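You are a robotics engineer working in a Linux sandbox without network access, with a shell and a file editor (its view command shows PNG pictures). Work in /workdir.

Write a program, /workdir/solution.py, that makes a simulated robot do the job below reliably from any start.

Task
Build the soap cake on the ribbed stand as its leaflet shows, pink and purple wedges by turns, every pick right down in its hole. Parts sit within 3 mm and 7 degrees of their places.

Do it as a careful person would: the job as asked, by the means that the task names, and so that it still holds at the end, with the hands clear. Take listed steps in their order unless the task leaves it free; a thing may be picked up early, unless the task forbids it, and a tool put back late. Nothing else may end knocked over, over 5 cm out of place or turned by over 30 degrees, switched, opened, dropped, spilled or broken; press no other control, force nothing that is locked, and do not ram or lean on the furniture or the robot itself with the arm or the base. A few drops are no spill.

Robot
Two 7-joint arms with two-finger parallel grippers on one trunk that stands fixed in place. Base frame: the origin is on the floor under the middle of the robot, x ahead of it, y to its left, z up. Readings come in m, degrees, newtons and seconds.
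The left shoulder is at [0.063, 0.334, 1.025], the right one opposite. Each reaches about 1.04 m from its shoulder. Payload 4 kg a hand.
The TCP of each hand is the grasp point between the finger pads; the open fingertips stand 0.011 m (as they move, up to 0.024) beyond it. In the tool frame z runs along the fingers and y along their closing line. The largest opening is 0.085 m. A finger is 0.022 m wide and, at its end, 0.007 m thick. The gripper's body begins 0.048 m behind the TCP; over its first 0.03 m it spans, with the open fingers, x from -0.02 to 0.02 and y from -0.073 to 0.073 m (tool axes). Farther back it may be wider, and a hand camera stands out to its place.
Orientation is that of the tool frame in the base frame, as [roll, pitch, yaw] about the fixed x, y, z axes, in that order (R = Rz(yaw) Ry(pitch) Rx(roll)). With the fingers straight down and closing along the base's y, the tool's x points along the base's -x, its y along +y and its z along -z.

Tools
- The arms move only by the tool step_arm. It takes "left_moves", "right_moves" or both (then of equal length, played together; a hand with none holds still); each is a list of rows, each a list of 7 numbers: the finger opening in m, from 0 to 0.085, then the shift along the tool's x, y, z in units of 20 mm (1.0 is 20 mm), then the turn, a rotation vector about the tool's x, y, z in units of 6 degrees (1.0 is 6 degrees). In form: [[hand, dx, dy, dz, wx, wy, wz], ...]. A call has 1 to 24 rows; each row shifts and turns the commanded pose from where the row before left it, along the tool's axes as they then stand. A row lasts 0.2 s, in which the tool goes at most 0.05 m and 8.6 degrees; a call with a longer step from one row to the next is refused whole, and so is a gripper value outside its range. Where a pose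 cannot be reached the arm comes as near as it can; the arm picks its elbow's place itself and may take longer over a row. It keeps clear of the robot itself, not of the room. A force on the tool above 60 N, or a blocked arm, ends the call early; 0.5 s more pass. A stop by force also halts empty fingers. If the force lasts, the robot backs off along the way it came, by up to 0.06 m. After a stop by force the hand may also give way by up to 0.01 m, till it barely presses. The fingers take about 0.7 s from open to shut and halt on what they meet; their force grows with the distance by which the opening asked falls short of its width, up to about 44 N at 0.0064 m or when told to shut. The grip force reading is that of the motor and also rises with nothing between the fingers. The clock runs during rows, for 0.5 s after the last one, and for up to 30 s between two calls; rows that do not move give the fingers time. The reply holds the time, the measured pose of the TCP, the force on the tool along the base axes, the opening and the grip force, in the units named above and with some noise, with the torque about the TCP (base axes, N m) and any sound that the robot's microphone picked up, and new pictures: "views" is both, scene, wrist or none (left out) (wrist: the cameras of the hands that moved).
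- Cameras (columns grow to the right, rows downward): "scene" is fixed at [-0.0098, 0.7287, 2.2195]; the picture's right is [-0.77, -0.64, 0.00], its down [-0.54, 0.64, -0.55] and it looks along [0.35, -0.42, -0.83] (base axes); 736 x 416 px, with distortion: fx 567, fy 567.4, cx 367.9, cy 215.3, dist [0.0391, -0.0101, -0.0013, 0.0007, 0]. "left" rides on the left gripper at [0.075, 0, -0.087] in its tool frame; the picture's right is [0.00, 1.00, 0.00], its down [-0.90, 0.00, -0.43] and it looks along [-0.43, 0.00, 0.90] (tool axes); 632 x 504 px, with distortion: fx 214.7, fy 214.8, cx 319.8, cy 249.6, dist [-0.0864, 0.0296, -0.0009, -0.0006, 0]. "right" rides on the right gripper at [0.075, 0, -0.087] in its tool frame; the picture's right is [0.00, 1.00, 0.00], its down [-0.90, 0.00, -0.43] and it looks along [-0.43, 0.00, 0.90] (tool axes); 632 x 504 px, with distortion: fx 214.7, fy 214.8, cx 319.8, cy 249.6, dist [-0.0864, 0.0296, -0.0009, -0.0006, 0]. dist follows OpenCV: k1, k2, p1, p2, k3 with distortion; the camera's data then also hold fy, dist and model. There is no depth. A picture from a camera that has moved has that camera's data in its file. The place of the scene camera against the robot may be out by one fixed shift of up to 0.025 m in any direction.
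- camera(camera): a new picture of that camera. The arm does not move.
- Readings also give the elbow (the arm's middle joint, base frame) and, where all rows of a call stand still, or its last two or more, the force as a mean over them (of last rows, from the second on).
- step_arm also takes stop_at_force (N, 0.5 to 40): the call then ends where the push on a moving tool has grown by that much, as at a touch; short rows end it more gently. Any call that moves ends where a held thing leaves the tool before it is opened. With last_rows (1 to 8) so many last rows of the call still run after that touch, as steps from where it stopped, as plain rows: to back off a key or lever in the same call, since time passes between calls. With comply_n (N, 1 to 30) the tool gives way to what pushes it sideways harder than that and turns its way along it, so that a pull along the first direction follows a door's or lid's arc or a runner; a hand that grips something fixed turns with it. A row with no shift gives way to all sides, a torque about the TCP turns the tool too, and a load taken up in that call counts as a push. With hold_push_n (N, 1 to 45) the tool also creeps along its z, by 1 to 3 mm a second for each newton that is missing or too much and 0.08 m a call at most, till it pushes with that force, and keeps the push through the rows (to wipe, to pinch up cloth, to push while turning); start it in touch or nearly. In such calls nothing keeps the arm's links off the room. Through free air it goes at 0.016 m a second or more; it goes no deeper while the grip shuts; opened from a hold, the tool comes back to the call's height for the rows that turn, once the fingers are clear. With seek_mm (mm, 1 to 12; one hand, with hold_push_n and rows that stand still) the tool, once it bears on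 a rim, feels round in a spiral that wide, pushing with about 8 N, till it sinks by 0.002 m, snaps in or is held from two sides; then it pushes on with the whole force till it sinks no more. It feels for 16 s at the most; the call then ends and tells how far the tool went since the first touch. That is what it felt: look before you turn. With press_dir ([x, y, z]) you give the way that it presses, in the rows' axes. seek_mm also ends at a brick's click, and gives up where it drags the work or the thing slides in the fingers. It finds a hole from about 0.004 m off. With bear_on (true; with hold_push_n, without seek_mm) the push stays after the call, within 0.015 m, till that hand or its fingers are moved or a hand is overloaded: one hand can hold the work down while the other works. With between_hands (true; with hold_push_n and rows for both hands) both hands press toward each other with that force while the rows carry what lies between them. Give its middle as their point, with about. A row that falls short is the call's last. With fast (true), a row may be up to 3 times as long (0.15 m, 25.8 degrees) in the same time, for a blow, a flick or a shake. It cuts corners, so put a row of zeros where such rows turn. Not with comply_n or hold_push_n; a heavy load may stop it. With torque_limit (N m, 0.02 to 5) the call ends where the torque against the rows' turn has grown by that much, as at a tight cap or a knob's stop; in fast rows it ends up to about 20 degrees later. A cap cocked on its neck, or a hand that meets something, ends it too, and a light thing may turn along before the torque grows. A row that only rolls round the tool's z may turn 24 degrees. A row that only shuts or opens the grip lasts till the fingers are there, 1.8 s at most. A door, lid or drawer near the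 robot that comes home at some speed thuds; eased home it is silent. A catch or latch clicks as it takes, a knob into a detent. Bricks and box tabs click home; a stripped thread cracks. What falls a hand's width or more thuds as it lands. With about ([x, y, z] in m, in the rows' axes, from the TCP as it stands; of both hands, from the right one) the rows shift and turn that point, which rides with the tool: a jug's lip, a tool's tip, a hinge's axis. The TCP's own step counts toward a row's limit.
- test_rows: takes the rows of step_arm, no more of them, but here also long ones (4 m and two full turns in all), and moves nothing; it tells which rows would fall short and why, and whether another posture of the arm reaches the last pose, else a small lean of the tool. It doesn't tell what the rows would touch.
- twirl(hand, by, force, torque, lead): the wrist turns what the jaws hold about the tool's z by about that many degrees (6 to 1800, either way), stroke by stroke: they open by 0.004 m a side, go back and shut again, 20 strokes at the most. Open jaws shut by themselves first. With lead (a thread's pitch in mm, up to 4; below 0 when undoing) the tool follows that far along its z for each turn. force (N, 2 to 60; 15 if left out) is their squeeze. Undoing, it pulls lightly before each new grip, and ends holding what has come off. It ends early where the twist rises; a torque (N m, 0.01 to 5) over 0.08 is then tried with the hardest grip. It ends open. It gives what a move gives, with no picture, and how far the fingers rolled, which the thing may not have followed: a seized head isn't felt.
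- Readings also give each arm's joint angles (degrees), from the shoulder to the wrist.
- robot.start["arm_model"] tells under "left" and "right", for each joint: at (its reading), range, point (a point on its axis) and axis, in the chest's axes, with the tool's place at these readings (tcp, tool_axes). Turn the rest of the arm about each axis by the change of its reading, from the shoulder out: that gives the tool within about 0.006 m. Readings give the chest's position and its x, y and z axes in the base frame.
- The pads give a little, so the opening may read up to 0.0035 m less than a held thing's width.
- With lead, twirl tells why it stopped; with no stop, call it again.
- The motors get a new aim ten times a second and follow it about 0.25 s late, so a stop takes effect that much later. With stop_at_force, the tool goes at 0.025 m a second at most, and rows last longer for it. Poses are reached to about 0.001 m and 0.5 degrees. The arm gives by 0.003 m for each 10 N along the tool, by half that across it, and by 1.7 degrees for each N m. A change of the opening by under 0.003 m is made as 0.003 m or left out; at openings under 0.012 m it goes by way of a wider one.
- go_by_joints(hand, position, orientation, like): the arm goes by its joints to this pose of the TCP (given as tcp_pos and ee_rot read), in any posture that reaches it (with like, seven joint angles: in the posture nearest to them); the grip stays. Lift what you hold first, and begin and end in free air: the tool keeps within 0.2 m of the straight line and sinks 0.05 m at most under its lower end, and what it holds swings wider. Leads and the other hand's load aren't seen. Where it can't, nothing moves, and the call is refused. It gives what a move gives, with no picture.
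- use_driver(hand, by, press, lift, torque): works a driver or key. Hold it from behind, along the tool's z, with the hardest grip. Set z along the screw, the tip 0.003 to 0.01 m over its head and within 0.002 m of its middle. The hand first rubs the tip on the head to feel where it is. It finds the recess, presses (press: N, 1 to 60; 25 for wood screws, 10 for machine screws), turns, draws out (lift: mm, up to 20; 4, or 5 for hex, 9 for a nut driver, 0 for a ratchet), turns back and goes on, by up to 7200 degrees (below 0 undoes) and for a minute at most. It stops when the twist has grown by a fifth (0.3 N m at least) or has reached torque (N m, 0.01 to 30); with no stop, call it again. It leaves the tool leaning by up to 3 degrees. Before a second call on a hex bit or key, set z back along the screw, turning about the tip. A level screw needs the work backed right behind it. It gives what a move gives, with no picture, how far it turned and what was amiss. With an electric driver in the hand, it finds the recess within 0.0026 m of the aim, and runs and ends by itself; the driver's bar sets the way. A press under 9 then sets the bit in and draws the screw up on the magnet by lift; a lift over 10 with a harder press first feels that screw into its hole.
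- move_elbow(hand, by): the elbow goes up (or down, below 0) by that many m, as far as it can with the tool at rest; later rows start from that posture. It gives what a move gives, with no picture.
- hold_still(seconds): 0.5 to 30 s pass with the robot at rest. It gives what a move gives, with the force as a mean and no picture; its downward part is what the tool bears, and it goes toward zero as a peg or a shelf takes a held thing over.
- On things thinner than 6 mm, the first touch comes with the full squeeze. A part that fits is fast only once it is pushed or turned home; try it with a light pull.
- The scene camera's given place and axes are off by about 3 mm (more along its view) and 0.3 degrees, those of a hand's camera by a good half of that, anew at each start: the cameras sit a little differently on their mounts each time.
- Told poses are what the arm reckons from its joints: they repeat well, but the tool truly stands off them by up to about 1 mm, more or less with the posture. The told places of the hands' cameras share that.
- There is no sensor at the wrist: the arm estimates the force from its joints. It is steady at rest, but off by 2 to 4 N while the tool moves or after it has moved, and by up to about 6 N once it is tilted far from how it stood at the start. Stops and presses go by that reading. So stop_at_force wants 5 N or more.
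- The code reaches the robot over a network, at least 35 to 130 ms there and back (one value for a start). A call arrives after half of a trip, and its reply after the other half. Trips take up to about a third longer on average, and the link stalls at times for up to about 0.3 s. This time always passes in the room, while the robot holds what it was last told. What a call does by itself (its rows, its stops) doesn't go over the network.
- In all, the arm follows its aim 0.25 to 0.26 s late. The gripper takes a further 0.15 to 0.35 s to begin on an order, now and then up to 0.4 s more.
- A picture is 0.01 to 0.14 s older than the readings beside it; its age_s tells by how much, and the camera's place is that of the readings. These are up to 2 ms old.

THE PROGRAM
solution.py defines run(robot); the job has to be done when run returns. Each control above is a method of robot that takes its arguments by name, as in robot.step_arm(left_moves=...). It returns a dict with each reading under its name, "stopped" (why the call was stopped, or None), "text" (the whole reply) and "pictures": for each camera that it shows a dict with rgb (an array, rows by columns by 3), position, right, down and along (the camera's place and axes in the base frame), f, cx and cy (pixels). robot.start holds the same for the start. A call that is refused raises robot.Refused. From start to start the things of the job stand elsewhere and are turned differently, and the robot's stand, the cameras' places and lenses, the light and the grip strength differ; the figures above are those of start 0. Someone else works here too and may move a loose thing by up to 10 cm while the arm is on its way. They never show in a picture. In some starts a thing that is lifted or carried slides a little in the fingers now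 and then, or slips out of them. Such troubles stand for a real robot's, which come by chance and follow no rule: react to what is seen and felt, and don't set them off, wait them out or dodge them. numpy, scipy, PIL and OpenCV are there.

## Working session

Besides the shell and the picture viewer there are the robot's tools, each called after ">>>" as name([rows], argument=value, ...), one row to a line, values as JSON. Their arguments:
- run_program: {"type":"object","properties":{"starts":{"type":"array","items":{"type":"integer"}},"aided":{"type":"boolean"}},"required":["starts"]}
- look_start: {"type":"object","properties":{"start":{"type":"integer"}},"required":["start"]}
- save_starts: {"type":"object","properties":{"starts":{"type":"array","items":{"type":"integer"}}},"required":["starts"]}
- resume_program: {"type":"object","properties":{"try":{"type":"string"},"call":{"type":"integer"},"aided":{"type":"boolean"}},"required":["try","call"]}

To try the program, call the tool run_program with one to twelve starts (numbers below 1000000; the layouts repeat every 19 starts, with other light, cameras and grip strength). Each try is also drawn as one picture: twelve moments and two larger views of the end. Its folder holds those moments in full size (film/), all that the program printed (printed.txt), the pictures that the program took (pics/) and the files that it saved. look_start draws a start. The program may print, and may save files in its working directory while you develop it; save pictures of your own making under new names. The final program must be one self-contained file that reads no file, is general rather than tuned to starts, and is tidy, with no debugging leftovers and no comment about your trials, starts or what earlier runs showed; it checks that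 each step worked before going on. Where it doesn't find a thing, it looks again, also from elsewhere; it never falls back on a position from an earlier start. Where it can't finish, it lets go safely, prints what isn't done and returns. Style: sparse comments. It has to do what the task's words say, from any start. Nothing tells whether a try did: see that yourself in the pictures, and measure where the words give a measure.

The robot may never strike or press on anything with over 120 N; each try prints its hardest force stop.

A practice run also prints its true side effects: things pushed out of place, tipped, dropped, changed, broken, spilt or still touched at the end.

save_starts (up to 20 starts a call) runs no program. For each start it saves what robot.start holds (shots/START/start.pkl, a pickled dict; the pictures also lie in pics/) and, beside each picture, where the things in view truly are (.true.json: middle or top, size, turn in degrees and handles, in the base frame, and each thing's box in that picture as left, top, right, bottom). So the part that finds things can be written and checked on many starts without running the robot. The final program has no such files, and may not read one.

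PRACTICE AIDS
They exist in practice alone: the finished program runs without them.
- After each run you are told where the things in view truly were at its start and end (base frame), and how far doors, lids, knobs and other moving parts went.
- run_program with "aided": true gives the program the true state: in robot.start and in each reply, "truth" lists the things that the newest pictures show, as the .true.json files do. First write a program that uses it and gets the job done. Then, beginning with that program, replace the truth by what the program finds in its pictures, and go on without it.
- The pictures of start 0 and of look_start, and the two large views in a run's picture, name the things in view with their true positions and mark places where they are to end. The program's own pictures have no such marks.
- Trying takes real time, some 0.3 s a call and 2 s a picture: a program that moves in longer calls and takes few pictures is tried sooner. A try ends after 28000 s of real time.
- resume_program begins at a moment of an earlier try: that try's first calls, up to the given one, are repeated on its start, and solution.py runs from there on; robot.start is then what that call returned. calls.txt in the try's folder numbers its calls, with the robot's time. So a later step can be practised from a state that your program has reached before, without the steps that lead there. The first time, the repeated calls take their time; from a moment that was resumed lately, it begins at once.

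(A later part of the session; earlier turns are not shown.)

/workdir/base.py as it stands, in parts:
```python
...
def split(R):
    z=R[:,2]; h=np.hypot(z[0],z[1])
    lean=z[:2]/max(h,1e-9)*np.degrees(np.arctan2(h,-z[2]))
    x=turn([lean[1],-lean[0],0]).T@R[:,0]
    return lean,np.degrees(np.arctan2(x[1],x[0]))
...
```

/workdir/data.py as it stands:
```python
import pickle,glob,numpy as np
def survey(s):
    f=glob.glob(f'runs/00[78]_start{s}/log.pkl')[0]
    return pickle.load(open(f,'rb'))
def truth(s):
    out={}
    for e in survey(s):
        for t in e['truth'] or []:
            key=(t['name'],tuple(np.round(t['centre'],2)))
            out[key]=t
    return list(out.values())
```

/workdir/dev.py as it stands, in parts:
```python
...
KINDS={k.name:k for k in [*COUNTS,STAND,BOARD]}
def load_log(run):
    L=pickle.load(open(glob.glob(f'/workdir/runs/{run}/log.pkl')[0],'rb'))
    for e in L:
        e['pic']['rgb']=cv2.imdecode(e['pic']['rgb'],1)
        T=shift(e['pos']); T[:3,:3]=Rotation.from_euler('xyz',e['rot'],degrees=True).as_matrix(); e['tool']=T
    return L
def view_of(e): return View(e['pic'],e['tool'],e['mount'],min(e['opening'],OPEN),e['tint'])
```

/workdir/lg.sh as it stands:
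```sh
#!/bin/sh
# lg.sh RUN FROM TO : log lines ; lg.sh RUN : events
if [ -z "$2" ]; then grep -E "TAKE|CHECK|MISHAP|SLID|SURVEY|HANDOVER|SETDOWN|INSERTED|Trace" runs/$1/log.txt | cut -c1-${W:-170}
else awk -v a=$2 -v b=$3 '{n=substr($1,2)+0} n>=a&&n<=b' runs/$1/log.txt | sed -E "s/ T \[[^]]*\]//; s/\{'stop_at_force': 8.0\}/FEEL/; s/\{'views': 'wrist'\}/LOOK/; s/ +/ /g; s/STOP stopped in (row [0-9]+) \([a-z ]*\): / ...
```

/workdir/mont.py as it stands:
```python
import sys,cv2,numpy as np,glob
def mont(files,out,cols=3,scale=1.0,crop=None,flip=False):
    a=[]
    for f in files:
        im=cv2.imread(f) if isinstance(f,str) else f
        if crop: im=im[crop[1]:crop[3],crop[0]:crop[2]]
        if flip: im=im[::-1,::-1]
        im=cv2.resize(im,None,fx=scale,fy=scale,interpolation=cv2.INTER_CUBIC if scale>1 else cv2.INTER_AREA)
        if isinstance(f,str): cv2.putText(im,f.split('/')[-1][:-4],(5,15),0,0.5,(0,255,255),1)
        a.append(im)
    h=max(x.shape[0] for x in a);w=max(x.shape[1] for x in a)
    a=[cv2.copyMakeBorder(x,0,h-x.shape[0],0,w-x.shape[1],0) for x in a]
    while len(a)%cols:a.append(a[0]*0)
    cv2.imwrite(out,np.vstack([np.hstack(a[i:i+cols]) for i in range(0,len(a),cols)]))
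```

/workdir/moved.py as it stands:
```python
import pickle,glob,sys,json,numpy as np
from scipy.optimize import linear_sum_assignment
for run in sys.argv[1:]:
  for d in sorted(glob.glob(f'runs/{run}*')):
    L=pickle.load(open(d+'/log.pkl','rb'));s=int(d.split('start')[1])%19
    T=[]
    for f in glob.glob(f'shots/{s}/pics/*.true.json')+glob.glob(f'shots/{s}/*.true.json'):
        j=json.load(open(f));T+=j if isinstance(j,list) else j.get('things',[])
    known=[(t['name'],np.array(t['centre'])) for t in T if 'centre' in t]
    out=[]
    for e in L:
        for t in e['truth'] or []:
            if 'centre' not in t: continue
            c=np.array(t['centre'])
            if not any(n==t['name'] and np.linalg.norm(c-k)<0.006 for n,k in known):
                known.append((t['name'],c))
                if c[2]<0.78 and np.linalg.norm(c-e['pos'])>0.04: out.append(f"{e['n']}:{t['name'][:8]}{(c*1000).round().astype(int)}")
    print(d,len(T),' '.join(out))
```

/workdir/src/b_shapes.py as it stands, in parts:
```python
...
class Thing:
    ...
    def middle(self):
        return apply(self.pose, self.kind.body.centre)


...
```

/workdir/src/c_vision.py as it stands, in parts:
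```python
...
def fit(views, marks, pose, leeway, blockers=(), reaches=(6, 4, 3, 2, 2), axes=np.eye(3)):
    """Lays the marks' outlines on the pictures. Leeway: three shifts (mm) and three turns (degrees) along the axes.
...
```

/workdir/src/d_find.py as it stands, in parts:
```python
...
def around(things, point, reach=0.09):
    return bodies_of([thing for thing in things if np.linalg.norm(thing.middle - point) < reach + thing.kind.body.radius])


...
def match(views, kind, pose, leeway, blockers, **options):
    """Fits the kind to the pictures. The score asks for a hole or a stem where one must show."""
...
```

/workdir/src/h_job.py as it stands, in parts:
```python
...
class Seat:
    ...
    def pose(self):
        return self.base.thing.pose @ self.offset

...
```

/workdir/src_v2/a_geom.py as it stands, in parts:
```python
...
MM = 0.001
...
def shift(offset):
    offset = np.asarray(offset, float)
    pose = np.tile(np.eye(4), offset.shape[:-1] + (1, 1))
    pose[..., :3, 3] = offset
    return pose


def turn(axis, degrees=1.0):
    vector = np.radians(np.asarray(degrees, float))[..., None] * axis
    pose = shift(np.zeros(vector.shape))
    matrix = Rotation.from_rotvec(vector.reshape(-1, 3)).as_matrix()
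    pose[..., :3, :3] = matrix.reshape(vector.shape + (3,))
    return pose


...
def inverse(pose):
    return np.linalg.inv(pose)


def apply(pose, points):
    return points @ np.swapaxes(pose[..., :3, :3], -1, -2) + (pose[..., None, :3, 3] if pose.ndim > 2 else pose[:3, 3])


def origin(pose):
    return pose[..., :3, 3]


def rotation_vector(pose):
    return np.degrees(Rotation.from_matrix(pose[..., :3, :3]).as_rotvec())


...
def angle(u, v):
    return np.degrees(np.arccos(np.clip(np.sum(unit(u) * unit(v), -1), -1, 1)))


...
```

>>> run_program(starts=[1,4,11,6,7,9], aided=true)

```text
start 1: the program ran to its end; ended at 1278 s after 696 calls; force stops 0; side effects: none; picture: runs/013_start1/film.png
truly, at the start (base frame, m): pink soap wedge middle [0.552, 0.042, 0.762], turned 0.0 degrees; cream soap peony middle [0.858, 0.256, 0.755], turned -110.0 degrees; pink soap wedge middle [0.541, 0.123, 0.762], turned -179.0 degrees; cream soap peony middle [0.879, 0.101, 0.755], turned 22.0 degrees; pink soap wedge middle [0.547, 0.197, 0.762], turned 3.0 degrees; cream soap peony middle [0.622, 0.3, 0.755], turned 81.0 degrees; pink soap wedge middle [0.55, 0.287, 0.762], turned -176.0 degrees; cream soap peony middle [0.634, 0.049, 0.757], turned -42.0 degrees; purple soap wedge middle [0.553, -0.112, 0.762], turned 179.0 degrees; red soap peony middle [0.755, -0.357, 0.755], turned -63.0 degrees; purple soap wedge middle [0.533, -0.187, 0.762], turned -180.0 degrees; red soap peony middle [0.8, -0.29, 0.755], turned -118.0 degrees; purple soap wedge middle [0.54, -0.262, 0.762], turned -3.0 degrees; red soap peony middle [0.627, -0.361, 0.752], turned 8.0 degrees; purple soap wedge middle [0.53, -0.362, 0.762], turned -177.0 degrees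; red soap peony middle [0.705, -0.255, 0.761], turned 120.0 degrees
truly, at the end (base frame, m): pink soap wedge middle [0.691, -0.09, 0.792], turned -90.0 degrees; pink soap wedge middle [0.636, -0.034, 0.792], turned -180.0 degrees; cream soap peony middle [0.692, -0.093, 0.818], turned 22.0 degrees; pink soap wedge middle [0.747, -0.035, 0.792], turned 0.0 degrees; cream soap peony middle [0.634, -0.034, 0.818], turned -111.0 degrees; pink soap wedge middle [0.691, 0.019, 0.792], turned 90.0 degrees; red soap peony middle [0.73, -0.075, 0.818], turned -88.0 degrees; purple soap wedge middle [0.652, -0.073, 0.792], turned -135.0 degrees; purple soap wedge middle [0.729, -0.073, 0.792], turned -45.0 degrees; red soap peony middle [0.651, -0.074, 0.818], turned -178.0 degrees; tall round soap middle [0.69, -0.035, 0.807], turned -87.0 degrees; brown mailer right front ear middle [0.546, 0.535, 0.741], turned to -0.0 degrees (shut 90.0, open 0.0); brass thumb nut middle [0.585, -0.437, 0.747], turned 90.0 degrees; brown mailer right wall top middle [0.63, 0.495, 0.741], turned to 0.0 degrees (shut 90.0, open 0.0); brown mailer right inner wall middle [0.63, 0.464, 0.741], turned to 0.0 degrees (shut 90.0, open 0.0); sage soap middle [0.595, 0.365, 0.75], turned 5.0 degrees
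truly, parts that move: brown mailer right front ear turns from 90 (shut) to 0 (open) degrees: -0 at the start, -0 to -0 on the way, -0 at the end; brown mailer right wall top turns from 90 (shut) to 0 (open) degrees: 0 at the start, 0 to 0 on the way, 0 at the end; brown mailer right inner wall turns from 90 (shut) to 0 (open) degrees: 0 at the start, 0 to 0 on the way, 0 at the end
The cake is built.

start 4: the program ran to its end; ended at 1091 s after 449 calls; force stops 0; side effects: none; picture: runs/013_start4/film.png
truly, at the start (base frame, m): pink soap wedge middle [0.597, -0.003, 0.762], turned -2.0 degrees; cream soap peony middle [0.689, 0.069, 0.761], turned -90.0 degrees; pink soap wedge middle [0.614, 0.086, 0.762], turned 173.0 degrees; cream soap peony middle [0.83, 0.215, 0.755], turned -121.0 degrees; pink soap wedge middle [0.589, 0.162, 0.762], turned -179.0 degrees; cream soap peony middle [0.661, 0.252, 0.755], turned 15.0 degrees; pink soap wedge middle [0.564, 0.254, 0.762], turned -1.0 degrees; cream soap peony middle [0.761, 0.029, 0.752], turned 6.0 degrees; purple soap wedge middle [0.583, -0.159, 0.762], turned -62.0 degrees; red soap peony middle [0.689, -0.239, 0.761], turned -90.0 degrees; purple soap wedge middle [0.592, -0.241, 0.762], turned -178.0 degrees; red soap peony middle [0.816, -0.248, 0.755], turned 50.0 degrees; purple soap wedge middle [0.599, -0.317, 0.762], turned 4.0 degrees; red soap peony middle [0.643, -0.43, 0.755], turned 69.0 degrees; purple soap wedge middle [0.555, -0.408, 0.762], turned 26.0 degrees; red soap peony middle [0.755, -0.305, 0.761], turned 120.0 degrees
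truly, at the end (base frame, m): pink soap wedge middle [0.74, -0.14, 0.792], turned -90.0 degrees; cream soap peony middle [0.689, 0.069, 0.761], turned -90.0 degrees; pink soap wedge middle [0.685, -0.084, 0.792], turned 180.0 degrees; cream soap peony middle [0.83, 0.215, 0.755], turned -121.0 degrees; pink soap wedge middle [0.74, -0.029, 0.792], turned 90.0 degrees; cream soap peony middle [0.661, 0.252, 0.755], turned 15.0 degrees; pink soap wedge middle [0.794, -0.085, 0.792], turned 0.0 degrees; cream soap peony middle [0.761, 0.029, 0.752], turned 6.0 degrees; purple soap wedge middle [0.583, -0.159, 0.762], turned -62.0 degrees; red soap peony middle [0.689, -0.239, 0.761], turned -90.0 degrees; purple soap wedge middle [0.592, -0.241, 0.762], turned -178.0 degrees; red soap peony middle [0.816, -0.248, 0.755], turned 50.0 degrees; purple soap wedge middle [0.599, -0.317, 0.762], turned 4.0 degrees; red soap peony middle [0.643, -0.43, 0.755], turned 69.0 degrees; purple soap wedge middle [0.555, -0.408, 0.762], turned 26.0 degrees; red soap peony middle [0.755, -0.305, 0.761], turned 120.0 degrees
the pink wedge slipped out of the right hand
no hand can bring the pink wedge to its place
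no hand can bring the pink wedge to its place
no hand can bring the pink wedge to its place
no hand can bring the pink wedge to its place
no hand can bring the pink wedge to its place
no hand can bring the pink wedge to its place
no hand can bring the pink wedge to its place
no hand can bring the pink wedge to its place
no hand can bring the pink wedge to its place
Not done: pink wedge, purple wedge, purple wedge, purple wedge, purple wedge, cream peony, cream peony, cream peony, cream peony, red peony, red peony, red peony, red peony, tall round soap, fluted green soap, big yellow peony

start 11: the program ran to its end; ended at 1340 s after 710 calls; force stops 0; side effects: none; picture: runs/013_start11/film.png
truly, at the start (base frame, m): pink soap wedge middle [0.538, 0.195, 0.762], turned 98.0 degrees; cream soap peony middle [0.663, 0.456, 0.755], turned 155.0 degrees; pink soap wedge middle [0.551, 0.272, 0.762], turned 178.0 degrees; cream soap peony middle [0.639, 0.335, 0.761], turned -20.0 degrees; pink soap wedge middle [0.547, 0.347, 0.762], turned 3.0 degrees; cream soap peony middle [0.743, 0.428, 0.753], turned 37.0 degrees; pink soap wedge middle [0.556, 0.444, 0.763], turned 179.0 degrees; cream soap peony middle [0.774, 0.324, 0.755], turned 16.0 degrees; purple soap wedge middle [0.542, 0.04, 0.762], turned 6.0 degrees; red soap peony middle [0.78, -0.196, 0.755], turned -137.0 degrees; purple soap wedge middle [0.54, -0.042, 0.762], turned 179.0 degrees; red soap peony middle [0.633, -0.089, 0.761], turned -19.0 degrees; purple soap wedge middle [0.547, -0.117, 0.762], turned 3.0 degrees; red soap peony middle [0.82, -0.024, 0.755], turned 40.0 degrees; purple soap wedge middle [0.529, -0.208, 0.762], turned -171.0 degrees; red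 soap peony middle [0.789, -0.122, 0.755], turned 71.0 degrees
truly, at the end (base frame, m): pink soap wedge middle [0.636, 0.116, 0.792], turned -180.0 degrees; cream soap peony middle [0.634, 0.116, 0.818], turned -13.0 degrees; pink soap wedge middle [0.69, 0.061, 0.792], turned -90.0 degrees; cream soap peony middle [0.689, 0.172, 0.818], turned 104.0 degrees; pink soap wedge middle [0.746, 0.116, 0.792], turned 0.0 degrees; cream soap peony middle [0.748, 0.116, 0.818], turned -46.0 degrees; pink soap wedge middle [0.689, 0.17, 0.792], turned 90.0 degrees; cream soap peony middle [0.691, 0.059, 0.818], turned 16.0 degrees; purple soap wedge middle [0.73, 0.154, 0.792], turned 45.0 degrees; red soap peony middle [0.65, 0.156, 0.818], turned -91.0 degrees; purple soap wedge middle [0.73, 0.076, 0.792], turned -45.0 degrees; red soap peony middle [0.732, 0.155, 0.818], turned -54.0 degrees; purple soap wedge middle [0.652, 0.155, 0.792], turned 135.0 degrees; red soap peony middle [0.731, 0.075, 0.818], turned 52.0 degrees; purple soap wedge middle [0.652, 0.077, 0.792], turned -135.0 degrees; red soap peony middle [0.651, 0.076, 0.818], turned 62.0 degrees
the purple wedge has moved
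The cake is built.

start 6: the program ran to its end; ended at 1374 s after 760 calls; force stops 0; side effects: none; picture: runs/013_start6/film.png
truly, at the start (base frame, m): pink soap wedge middle [0.556, 0.098, 0.762], turned -1.0 degrees; cream soap peony middle [0.792, 0.273, 0.755], turned -130.0 degrees; pink soap wedge middle [0.53, 0.181, 0.762], turned -175.0 degrees; cream soap peony middle [0.839, 0.207, 0.755], turned 115.0 degrees; pink soap wedge middle [0.558, 0.272, 0.762], turned -125.0 degrees; cream soap peony middle [0.612, 0.349, 0.755], turned 42.0 degrees; pink soap wedge middle [0.509, 0.35, 0.763], turned 85.0 degrees; cream soap peony middle [0.801, 0.39, 0.755], turned -64.0 degrees; purple soap wedge middle [0.547, -0.067, 0.762], turned -2.0 degrees; red soap peony middle [0.84, -0.204, 0.755], turned -47.0 degrees; purple soap wedge middle [0.551, -0.142, 0.762], turned 178.0 degrees; red soap peony middle [0.633, -0.185, 0.761], turned -24.0 degrees; purple soap wedge middle [0.547, -0.217, 0.762], turned 3.0 degrees; red soap peony middle [0.513, -0.401, 0.755], turned 8.0 degrees; purple soap wedge middle [0.551, -0.292, 0.762], turned -179.0 degrees; red soap peony middle [0.801, -0.129, 0.755], turned 33.0 degrees
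truly, at the end (base frame, m): pink soap wedge middle [0.691, -0.04, 0.792], turned -90.0 degrees; cream soap peony middle [0.69, 0.072, 0.818], turned -128.0 degrees; pink soap wedge middle [0.635, 0.015, 0.792], turned 180.0 degrees; cream soap peony middle [0.747, 0.015, 0.818], turned 47.0 degrees; pink soap wedge middle [0.745, 0.015, 0.792], turned 0.0 degrees; cream soap peony middle [0.633, 0.015, 0.818], turned 31.0 degrees; pink soap wedge middle [0.691, 0.07, 0.792], turned 90.0 degrees; cream soap peony middle [0.691, -0.042, 0.818], turned -55.0 degrees; purple soap wedge middle [0.73, 0.054, 0.792], turned 45.0 degrees; red soap peony middle [0.651, -0.025, 0.818], turned -95.0 degrees; purple soap wedge middle [0.652, 0.054, 0.792], turned 135.0 degrees; red soap peony middle [0.731, 0.055, 0.818], turned -34.0 degrees; purple soap wedge middle [0.73, -0.023, 0.792], turned -45.0 degrees; red soap peony middle [0.651, 0.056, 0.818], turned 9.0 degrees; purple soap wedge middle [0.652, -0.024, 0.792], turned -135.0 degrees; red soap peony middle [0.732, -0.025, 0.818], turned 62.0 degrees
the red peony has moved
the big yellow peony has moved
The cake is built.

start 7: the program ran to its end; ended at 1443 s after 778 calls; force stops 0; side effects: none; picture: runs/013_start7/film.png
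truly, at the start (base frame, m): pink soap wedge middle [0.525, 0.084, 0.762], turned -5.0 degrees; cream soap peony middle [0.647, 0.129, 0.753], turned 178.0 degrees; pink soap wedge middle [0.53, 0.167, 0.762], turned 175.0 degrees; cream soap peony middle [0.826, 0.089, 0.755], turned -129.0 degrees; pink soap wedge middle [0.547, 0.247, 0.762], turned 3.0 degrees; cream soap peony middle [0.743, 0.327, 0.752], turned 117.0 degrees; pink soap wedge middle [0.555, 0.341, 0.762], turned -178.0 degrees; cream soap peony middle [0.63, 0.348, 0.755], turned -63.0 degrees; purple soap wedge middle [0.535, -0.066, 0.762], turned 0.0 degrees; red soap peony middle [0.731, -0.293, 0.752], turned 113.0 degrees; purple soap wedge middle [0.551, -0.142, 0.762], turned 178.0 degrees; red soap peony middle [0.531, -0.38, 0.755], turned -23.0 degrees; purple soap wedge middle [0.547, -0.217, 0.762], turned 3.0 degrees; red soap peony middle [0.631, -0.29, 0.753], turned -52.0 degrees; purple soap wedge middle [0.551, -0.292, 0.762], turned -179.0 degrees; red soap peony middle [0.754, -0.122, 0.755], turned -168.0 degrees
truly, at the end (base frame, m): pink soap wedge middle [0.69, -0.04, 0.792], turned -90.0 degrees; cream soap peony middle [0.748, 0.015, 0.818], turned 122.0 degrees; pink soap wedge middle [0.636, 0.015, 0.792], turned -180.0 degrees; cream soap peony middle [0.634, 0.016, 0.818], turned 136.0 degrees; pink soap wedge middle [0.746, 0.015, 0.792], turned 2.0 degrees; cream soap peony middle [0.69, -0.042, 0.818], turned 134.0 degrees; pink soap wedge middle [0.691, 0.07, 0.792], turned 90.0 degrees; cream soap peony middle [0.691, 0.072, 0.818], turned -148.0 degrees; purple soap wedge middle [0.729, 0.056, 0.792], turned 45.0 degrees; red soap peony middle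 [0.73, 0.057, 0.818], turned 148.0 degrees; purple soap wedge middle [0.651, 0.054, 0.792], turned 135.0 degrees; red soap peony middle [0.651, 0.055, 0.818], turned -29.0 degrees; purple soap wedge middle [0.729, -0.023, 0.792], turned -45.0 degrees; red soap peony middle [0.731, -0.024, 0.818], turned 72.0 degrees; purple soap wedge middle [0.651, -0.023, 0.792], turned -135.0 degrees; red soap peony middle [0.65, -0.024, 0.818], turned 161.0 degrees
the cream peony has moved
the cream peony has shifted in the left hand
The cake is built.

start 9: the program ran to its end; ended at 1532 s after 830 calls; force stops 0; side effects: none; picture: runs/013_start9/film.png
truly, at the start (base frame, m): pink soap wedge middle [0.547, 0.047, 0.762], turned -2.0 degrees; cream soap peony middle [0.641, 0.113, 0.761], turned -87.0 degrees; pink soap wedge middle [0.551, 0.122, 0.762], turned 178.0 degrees; cream soap peony middle [0.649, 0.298, 0.755], turned -64.0 degrees; pink soap wedge middle [0.547, 0.197, 0.762], turned 3.0 degrees; cream soap peony middle [0.836, 0.214, 0.755], turned 94.0 degrees; pink soap wedge middle [0.533, 0.285, 0.762], turned -173.0 degrees; cream soap peony middle [0.799, 0.142, 0.755], turned 164.0 degrees; purple soap wedge middle [0.546, -0.114, 0.762], turned 10.0 degrees; red soap peony middle [0.643, -0.194, 0.761], turned -92.0 degrees; purple soap wedge middle [0.551, -0.192, 0.762], turned 178.0 degrees; red soap peony middle [0.812, -0.155, 0.755], turned 2.0 degrees; purple soap wedge middle [0.549, -0.276, 0.762], turned 14.0 degrees; red soap peony middle [0.646, -0.366, 0.753], turned -129.0 degrees; purple soap wedge middle [0.53, -0.365, 0.762], turned -167.0 degrees; red soap peony middle [0.825, -0.324, 0.755],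 turned 146.0 degrees
truly, at the end (base frame, m): pink soap wedge middle [0.688, -0.091, 0.792], turned -90.0 degrees; cream soap peony middle [0.632, -0.036, 0.818], turned 8.0 degrees; pink soap wedge middle [0.634, -0.036, 0.792], turned 179.0 degrees; pink soap wedge middle [0.745, -0.035, 0.792], turned -1.0 degrees; cream soap peony middle [0.748, -0.035, 0.818], turned 23.0 degrees; cream soap peony middle [0.687, -0.093, 0.818], turned 163.0 degrees; purple soap wedge middle [0.729, 0.002, 0.792], turned 45.0 degrees; red soap peony middle [0.729, -0.077, 0.818], turned -164.0 degrees; purple soap wedge middle [0.65, -0.074, 0.792], turned -135.0 degrees; red soap peony middle [0.649, -0.076, 0.818], turned -66.0 degrees; purple soap wedge middle [0.728, -0.075, 0.792], turned -45.0 degrees; red soap peony middle [0.73, 0.004, 0.818], turned 148.0 degrees; tall round soap middle [0.69, -0.036, 0.807], turned -99.0 degrees; fluted green soap middle [0.69, -0.037, 0.848], turned 21.0 degrees; big yellow soap peony middle [0.69, -0.037, 0.866], turned 142.0 degrees; brown mailer right front ear middle [0.546, 0.535, 0.741], turned to -0.0 degrees (shut 90.0, open 0.0)
truly, parts that move: brown mailer right front ear turns from 90 (shut) to 0 (open) degrees: -0 at the start, -0 to -0 on the way, -0 at the end
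the pink wedge does not go into its place
the red peony is not where it was
The cake is built.
```

```bash
cd /workdir; W=170 ./lg.sh 013_start4 | sed -n '7,24p'; grep -E "found pink" runs/013_start4/log.txt | sed -n '5,8p' | cut -c1-140; for s in 1 11 6 7 9; do echo "== $s"; grep -E "MISHAP|REJECT|HANDOVER|SETDOWN" runs/013_start$s/log.txt | cut -c1-170; grep INSERTED runs/013_start$s/log.txt | awk '{printf "%s ", $4}'; echo; done
```

```text
[86] CHECK pink wedge [ 0.19 -0.4  -1.82] tilt 0.6 ok at [684.57 -84.08 790.67] err [-0.43 -0.08 -1.33] tilt 0.6/0 dyaw -0.0
[86] TAKE pink wedge right at [589.38 162.88 762.18] err [0.38 0.88 0.18] tilt 0.0/0 dyaw 0.2 hand tilt 15
[112] INSERTED calls 4 off [-0.05  0.29 -1.13] F [-1.7 -1.9  7.1]
[118] CHECK pink wedge [ 0.87  0.1  -2.12] tilt 0.2 ok at [739.42 -28.73 790.38] err [-0.58  0.27 -1.62] tilt 0.2/0 dyaw 0.2
[118] TAKE pink wedge right at [564.61 254.09 762.04] err [0.61 0.09 0.04] tilt 0.0/0 dyaw -0.5 hand tilt 30
[135]  load 0.88 at [ 857.01 -143.17  834.64] err [-0.99  2.83  1.64] tilt 13.9/15 dyaw 0.2 SLID [-3.37 -0.   -1.25] [-0.    1.75 -0.  ] now at [ 856.82 -146.7   833.94] 
[138] SETDOWN
[142] TAKE pink wedge right at [588.14  15.68 763.91] err [-0.86  0.68  0.91] tilt 0.1/0 dyaw 0.9 hand tilt 30
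[157] MISHAP the pink wedge slipped out of the right hand
[160] SURVEY
[186] TAKE pink wedge right at [577.59   1.89 762.05] err [ 0.59  0.89 -0.95] tilt 0.0/0 dyaw -0.2 hand tilt 22
[208] INSERTED calls 2 off [ 0.16 -0.43 -1.24] F [0.3 1.3 5.4]
[214] CHECK pink wedge [ 0.48  0.26 -1.41] tilt 3.2 REJECTED at [793.92 -85.27 790.96] err [-0.08 -0.27 -1.04] tilt 3.2/0 dyaw -0.1
[214] MISHAP no hand can bring the pink wedge to its place
[217] SURVEY
[243] MISHAP no hand can bring the pink wedge to its place
[246] SURVEY
[272] MISHAP no hand can bring the pink wedge to its place
[186]  found pink wedge 1.00 at [739.64 -28.18 792.5 ] err [-0.36  0.82  0.5 ] tilt 0.0/0 dyaw -0.0
[186]  found pink wedge 1.00 at [684.4  -83.51 792.5 ] err [-0.6   0.49  0.5 ] tilt 0.0/0 dyaw -0.2
[186]  found pink wedge 1.00 at [ 739.73 -139.14  792.5 ] err [-0.27  0.86  0.5 ] tilt 0.0/0 dyaw -0.1
[186]  found pink wedge 0.95 at [577.59   1.89 762.05] err [ 0.59  0.89 -0.95] tilt 0.0/0 dyaw -0.2
== 1
[306] HANDOVER
4 4 3 6 2 6 6 7 4 7 3 6 4 4 4 5 3 4 3 
== 11
[192] MISHAP the purple wedge has moved
2 2 6 4 2 3 6 2 3 3 7 3 7 7 3 3 2 3 7 
== 6
[434] MISHAP the red peony has moved
[662] MISHAP the big yellow peony has moved
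2 6 2 2 3 6 3 6 3 7 4 3 3 5 3 5 2 3 5 
== 7
[366] MISHAP the cream peony has moved
[411] MISHAP the cream peony has shifted in the left hand
[412] SETDOWN
6 3 2 2 2 6 8 4 7 3 5 3 4 4 7 3 4 3 4 
== 9
[145] SETDOWN
[226] MISHAP the pink wedge does not go into its place
[227] SETDOWN
[544] MISHAP the red peony is not where it was
7 2 3 2 2 7 3 2 3 3 4 4 7 3 6 3 2 3 5 
```

```bash
cd /workdir && export OMP_NUM_THREADS=1 OPENBLAS_NUM_THREADS=1; cat > t13.py <<'EOF'
from dev import *
import itertools
from multiprocessing import Pool
def one(d):
    cv2.setNumThreads(1);R=[];L=load_log(d)
    for i in range(1,len(L)-1):
        a,b=L[i],L[i+1]
        if not(L[i-1]['load'] and 'wedge' in L[i-1]['load'][0] and not a['load'] and a['tag']==b['tag']=='put'): continue
        k=KINDS[L[i-1]['load'][0]];T=[Thing(KINDS[n],p) for n,p in b['things']];st=T[0]
        near=origin(L[i-1]['tool'])*(1,1,0)+0.79*Z
        t=min([x for x in T if x.kind is k],key=lambda x:np.linalg.norm(x.middle-near))
        C=[c for e in(a,b) for c in e['truth'] or [] if k.name.split()[0] in c['name'] and np.linalg.norm(c['centre']-t.middle)<0.015]
        if not C: continue
        c=C[0];seats=st.pose@turn(Z,45*np.arange(8))@shift(0.057*X);seat=seats[np.linalg.norm(origin(seats)-t.middle,axis=1).argmin()];seat[2,3]=0.77
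        V=[view_of(a),view_of(b)];bl=around([x for x in T if x is not t],t.middle)
        f=match(V,k,seat,(2,2,2,3,3,3),bl);f=match(V,k,f.pose,(2,2,2,3,3,3),bl)
        g=match(V,k,seat,(2,2,2,.05,.05,3),bl)
        h=match(V,k,seat,(2,2,.05,.05,.05,3),bl)
        hole=fit(V,k.marks[1:],f.pose,(2,2,2,.05,.05,.05),[])[0]
        hz=apply(hole,0.045*Z)
        R.append((d,a['n'],c['tilt'],c['centre'][2],angle(f.pose[:3,2],Z),f.score,g.score,h.score,(f.middle[2]-0.7925)/MM,(hz[2]-0.815)/MM,np.linalg.norm((origin(f.pose)-origin(seat))[:2])/MM,rotation_vector(inverse(seat)@f.pose)[:2]))
    return R
if __name__=='__main__':
    D=[d[5:] for r in sys.argv[1:] for d in sorted(glob.glob(f'runs/{r}*'))]
    with Pool(2) as p: R=sum(p.map(one,D,1),[])
    good=[r for r in R if r[2]<=1 and r[3]<0.7935]
    A=np.array([(r[4],r[5],r[6]/r[5],r[7]/r[5],r[8],r[9],r[10],*r[11]) for r in good]);print(len(good),'tilt score flat/free fixed/free z holez xy rx ry');print(np.percentile(A,[0,5,50,95,100],axis=0).round(2))
    for r in R:
        if r not in good or r[4]>1.8: print(r[0],r[1],'true',r[2],r[3],'| tilt %.1f score %.2f flat %.2f fixed %.2f z %.1f holez %.1f xy %.1f'%r[4:11],r[11].round(1))
EOF
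sed -i 's/if r not in good or/if not any(r is g for g in good) or/' t13.py; time python t13.py 011 012 013
```

```text
136 tilt score flat/free fixed/free z holez xy rx ry
[[ 0.05  0.69  0.98  0.39 -2.55 -2.17  0.12 -0.56 -1.4 ]
 [ 0.11  0.78  0.98  0.48 -2.27 -1.79  0.22 -0.37 -0.93]
 [ 0.46  0.95  1.    0.79 -1.02 -0.56  0.6  -0.   -0.39]
 [ 0.98  1.    1.01  0.95 -0.49  0.    1.26  0.39  0.17]
 [ 1.47  1.03  1.03  0.99  0.03  0.59  1.89  0.54  0.52]]
011_start1 245 true 5 0.795 | tilt 5.3 score 1.00 flat 0.70 fixed 0.47 z 2.3 holez 2.7 xy 5.3 [5.  1.8]
011_start1 352 true 5 0.795 | tilt 5.1 score 0.97 flat 0.73 fixed 0.39 z 2.4 holez 2.7 xy 5.6 [4.8 1.6]
011_start1 377 true 5 0.795 | tilt 4.6 score 0.96 flat 0.88 fixed 0.60 z 2.0 holez 2.3 xy 2.7 [4.5 1. ]
011_start1 467 true 5 0.795 | tilt 5.2 score 1.02 flat 0.77 fixed 0.62 z 1.7 holez 2.0 xy 5.5 [5.1 1.4]
011_start11 324 true 5 0.795 | tilt 5.0 score 0.99 flat 0.71 fixed 0.57 z 2.3 holez 2.8 xy 4.3 [4.7 1.6]
011_start13 328 true 5 0.795 | tilt 4.4 score 0.98 flat 0.79 fixed 0.73 z 1.5 holez 1.5 xy 4.4 [-4.1  1.4]
011_start13 491 true 5 0.795 | tilt 4.7 score 0.94 flat 0.75 fixed 0.43 z 1.8 holez 2.1 xy 5.3 [-4.4  1.7]
011_start13 603 true 5 0.795 | tilt 5.2 score 0.93 flat 0.68 fixed 0.54 z 1.7 holez 2.0 xy 5.6 [-4.7  2.2]
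011_start13 725 true 5 0.795 | tilt 4.2 score 0.91 flat 0.75 fixed 0.60 z 1.3 holez 1.6 xy 5.3 [-3.7  2.1]
011_start13 836 true 5 0.795 | tilt 4.3 score 0.93 flat 0.76 fixed 0.57 z 1.5 holez 1.9 xy 4.9 [-3.8  2.1]
011_start2 157 true 6 0.796 | tilt 3.0 score 0.41 flat 0.10 fixed 0.10 z 1.7 holez 1.9 xy 7.1 [-1.8  2.3]
011_start2 217 true 6 0.796 | tilt 2.4 score 0.11 flat 0.10 fixed 0.10 z 1.2 holez 1.1 xy 1.9 [-2.3  0.8]
011_start2 425 true 5 0.795 | tilt 4.6 score 0.95 flat 0.76 fixed 0.39 z 2.2 holez 2.4 xy 2.4 [-4.4  1.2]
011_start2 461 true 5 0.795 | tilt 4.7 score 0.94 flat 0.73 fixed 0.40 z 2.2 holez 2.5 xy 3.6 [-4.5  1.4]
011_start2 492 true 5 0.795 | tilt 4.6 score 0.95 flat 0.74 fixed 0.38 z 2.3 holez 2.5 xy 3.3 [-4.4  1.3]
011_start4 245 true 5 0.795 | tilt 5.1 score 0.98 flat 0.61 fixed 0.51 z 0.9 holez 1.2 xy 5.8 [4.7 1.9]
011_start4 351 true 5 0.795 | tilt 5.1 score 0.98 flat 0.76 fixed 0.71 z 0.5 holez 0.8 xy 5.7 [4.9 1.6]
real	0m22.181s
user	0m38.799s
sys	0m3.340s
```

```bash
cd /workdir && export OMP_NUM_THREADS=1 OPENBLAS_NUM_THREADS=1; python moved.py 013 | cut -c1-300; for a in "11 192" "6 434" "6 662" "7 366" "7 411" "9 544"; do set -- $a; echo "== $a"; W=135 ./lg.sh 013_start$1 $(($2-6)) $2 | grep -E "TAKE|refit|load|MISH" | tail -4; done; echo; W=190 ./lg.sh 013_start9 138 226 | grep -E "TAKE|SLID|load|feel off|SETD" | cut -c1-185 | awk '/feel off/{if(++n>14)next}1'
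```

```text
runs/013_start1 48 179:cream so[638  44 755]
runs/013_start11 48 192:purple s[ 518 -123  763]
runs/013_start4 48 144:pink soa[589  15 763] 162:pink soa[577   1 763]
runs/013_start6 48 24:tall rou[520   9 777] 432:red soap[ 560 -329  752]
runs/013_start7 48 18:tall rou[534   7 777] 206:fluted g[705 169 761] 420:cream so[816 105 755]
runs/013_start9 48 151:pink soa[ 799 -238  763] 263:red soap[ 862 -408  752]
== 11 192
[186] TAKE purple wedge left at [ 547.31 -116.23 762.4 ] err [0.31 0.77 0.4 ] tilt 0.0/0 dyaw -0.0 hand tilt 0
[190] refit purple wedge 2 0.87 moved [-0.34 -0.56 -0.35] at [ 546.97 -116.79 762.05] err [-0.03 0.21 0.05] tilt 0.1/0 dyaw 0.1
[192] refit purple wedge 1 0.00 moved [ 0.11 -0.49 -0. ] at [ 547.07 -117.28 762.4 ] err [29.07 5.72 -0.6 ] tilt 0.1/0 dyaw -0.0
[192] MISHAP the purple wedge has moved
== 6 434
[432] refit red peony 2 0.47 moved [-0.65 -1.14 0.3 ] at [ 513.45 -401.81 755.25] err [-46.55 -72.81 3.25] tilt 0.0/39
[434] refit red peony 1 0.00 moved [0. 0. 0.] at [ 513.45 -401.81 754.95] err [-46.55 -72.81 2.95] tilt 0.0/39
[434] MISHAP the red peony has moved
== 6 662
[658] refit big yellow peony 2 0.55 moved [-0.59 -0.07 -0.89] at [ 704.53 -122.92 768.22] tilt 0.0
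[660] refit big yellow peony 1 0.71 moved [-2.14 1.01 -0.01] at [ 702.38 -121.91 769.1 ] tilt 0.0
[662] refit big yellow peony 1 0.64 moved [-2.49 1.92 -0.05] at [ 702.04 -121. 769.06] tilt 0.0
[662] MISHAP the big yellow peony has moved
== 7 366
[362] refit cream peony 2 0.65 moved [-0.66 -0.48 -0.09] at [647.6 129.56 752.3 ] err [ 0.6 0.56 -0.7 ] tilt 41.6/41
[364] refit cream peony 1 0.83 moved [-0.29 -0.09 0.04] at [647.34 129.46 752.44] err [ 0.34 0.46 -0.56] tilt 41.6/41
[366] refit cream peony 1 0.12 moved [-0.79 -0.67 -0.01] at [646.81 128.89 752.38] err [-0.19 -0.11 -0.62] tilt 41.6/41
[366] MISHAP the cream peony has moved
== 7 411
[405] refit cream peony 4 0.67 moved [-0.06 -0.01 -0.11] at [647.49 129.56 752.39] err [ 0.49 0.56 -0.61] tilt 42.6/41
[408] load 1.00 at [647.46 129.64 752.48] err [-0.54 0.64 -0.52] tilt 42.6/41 
[411] MISHAP the cream peony has shifted in the left hand
== 9 544
[538] refit pink wedge 2 0.51 moved [ 0.35 -0.33 -0.8 ] at [634. -37.07 791.7 ] err [-0. -1.07 -0.3 ] tilt 0.0/0 dyaw 0.1
[538] TAKE red peony right at [ 825.63 -323.98 755.04] err [-36.37 84.02 3.04] tilt 0.0/39 hand tilt 15
[544] refit red peony 2 0.00 moved [0. 0. 0.] at [ 825.63 -323.98 755.04] err [-36.37 84.02 3.04] tilt 0.0/39
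[544] MISHAP the red peony is not where it was

[140] load 0.96 at [624.57 -36.15 892.54] err [-0.43 -0.15 0.54] tilt 0.3/0 dyaw 0.2 
[142] load 0.85 at [838.93 -64.1 832.94] err [-0.07 9.9 4.94] tilt 13.4/15 dyaw 1.5 SLID [-9.63 0.13 -0.75] [-0. 3.5 -0. ] now at [839.01 -73.09 829.42] err [0.01 0.91 1.42] tilt 14.7/1
[144] feel off [ 0.17 -0.23 0.16] 0.40
[145] load 0.87 at [745.56 -34.88 806.62] err [0.56 2.12 1.62] tilt 0.4/3 dyaw 1.3 SLID [-0.75 -0.06 -0.13] [-0. 3.5 -0. ] now at [745.5 -35.63 806.49] err [0.5 1.37 1.49] tilt 3.8/3 dy
[145] SETDOWN
[147] feel off [ 1.13 -0.49 14.41] 0.34
[149] TAKE pink wedge right at [ 801.76 -238.57 764.86] err [ 2.76 -0.57 1.86] tilt 0.3/0 dyaw 1.9 hand tilt 23
[156] feel off [-0.75 0.74 -0.27] 0.07
[162] load 1.00 at [ 799.56 -238.16 765.06] err [ 0.56 -0.16 2.06] tilt 0.2/0 dyaw 0.3 
[165] load 0.89 at [839.56 -64.33 832.71] err [-0.44 0.67 2.71] tilt 13.2/13 dyaw -0.2 
[167] load 0.88 at [625.06 -34.23 892.16] err [0.06 0.77 2.16] tilt 0.2/0 dyaw -0.1 
[169] feel off [ 0.27 -0.25 0.07] 0.22
[170] load 0.87 at [745.44 -35.15 807.06] err [0.44 0.85 3.06] tilt 0.2/0 dyaw 0.1 
[173] feel off [ 1.17 -0.07 -0.03] 0.21
[178] feel off [ 0.27 -0.87 8.87] 0.30
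[180] feel off [0.17 0.63 0.47] 0.15
[183] feel off [0.67 0.13 8.67] 0.10
[185] feel off [-0.13 -0.77 -0.03] 0.15
[187] feel off [ 0.77 -0.57 8.67] 0.14
[189] feel off [-0.13 0.12 -0.23] 0.14
[190] feel off [-0.03 -0.68 8.77] 0.45
[192] feel off [0.27 0.53 0.97] 0.21
[195] feel off [0.37 0.53 8.37] 0.10
```

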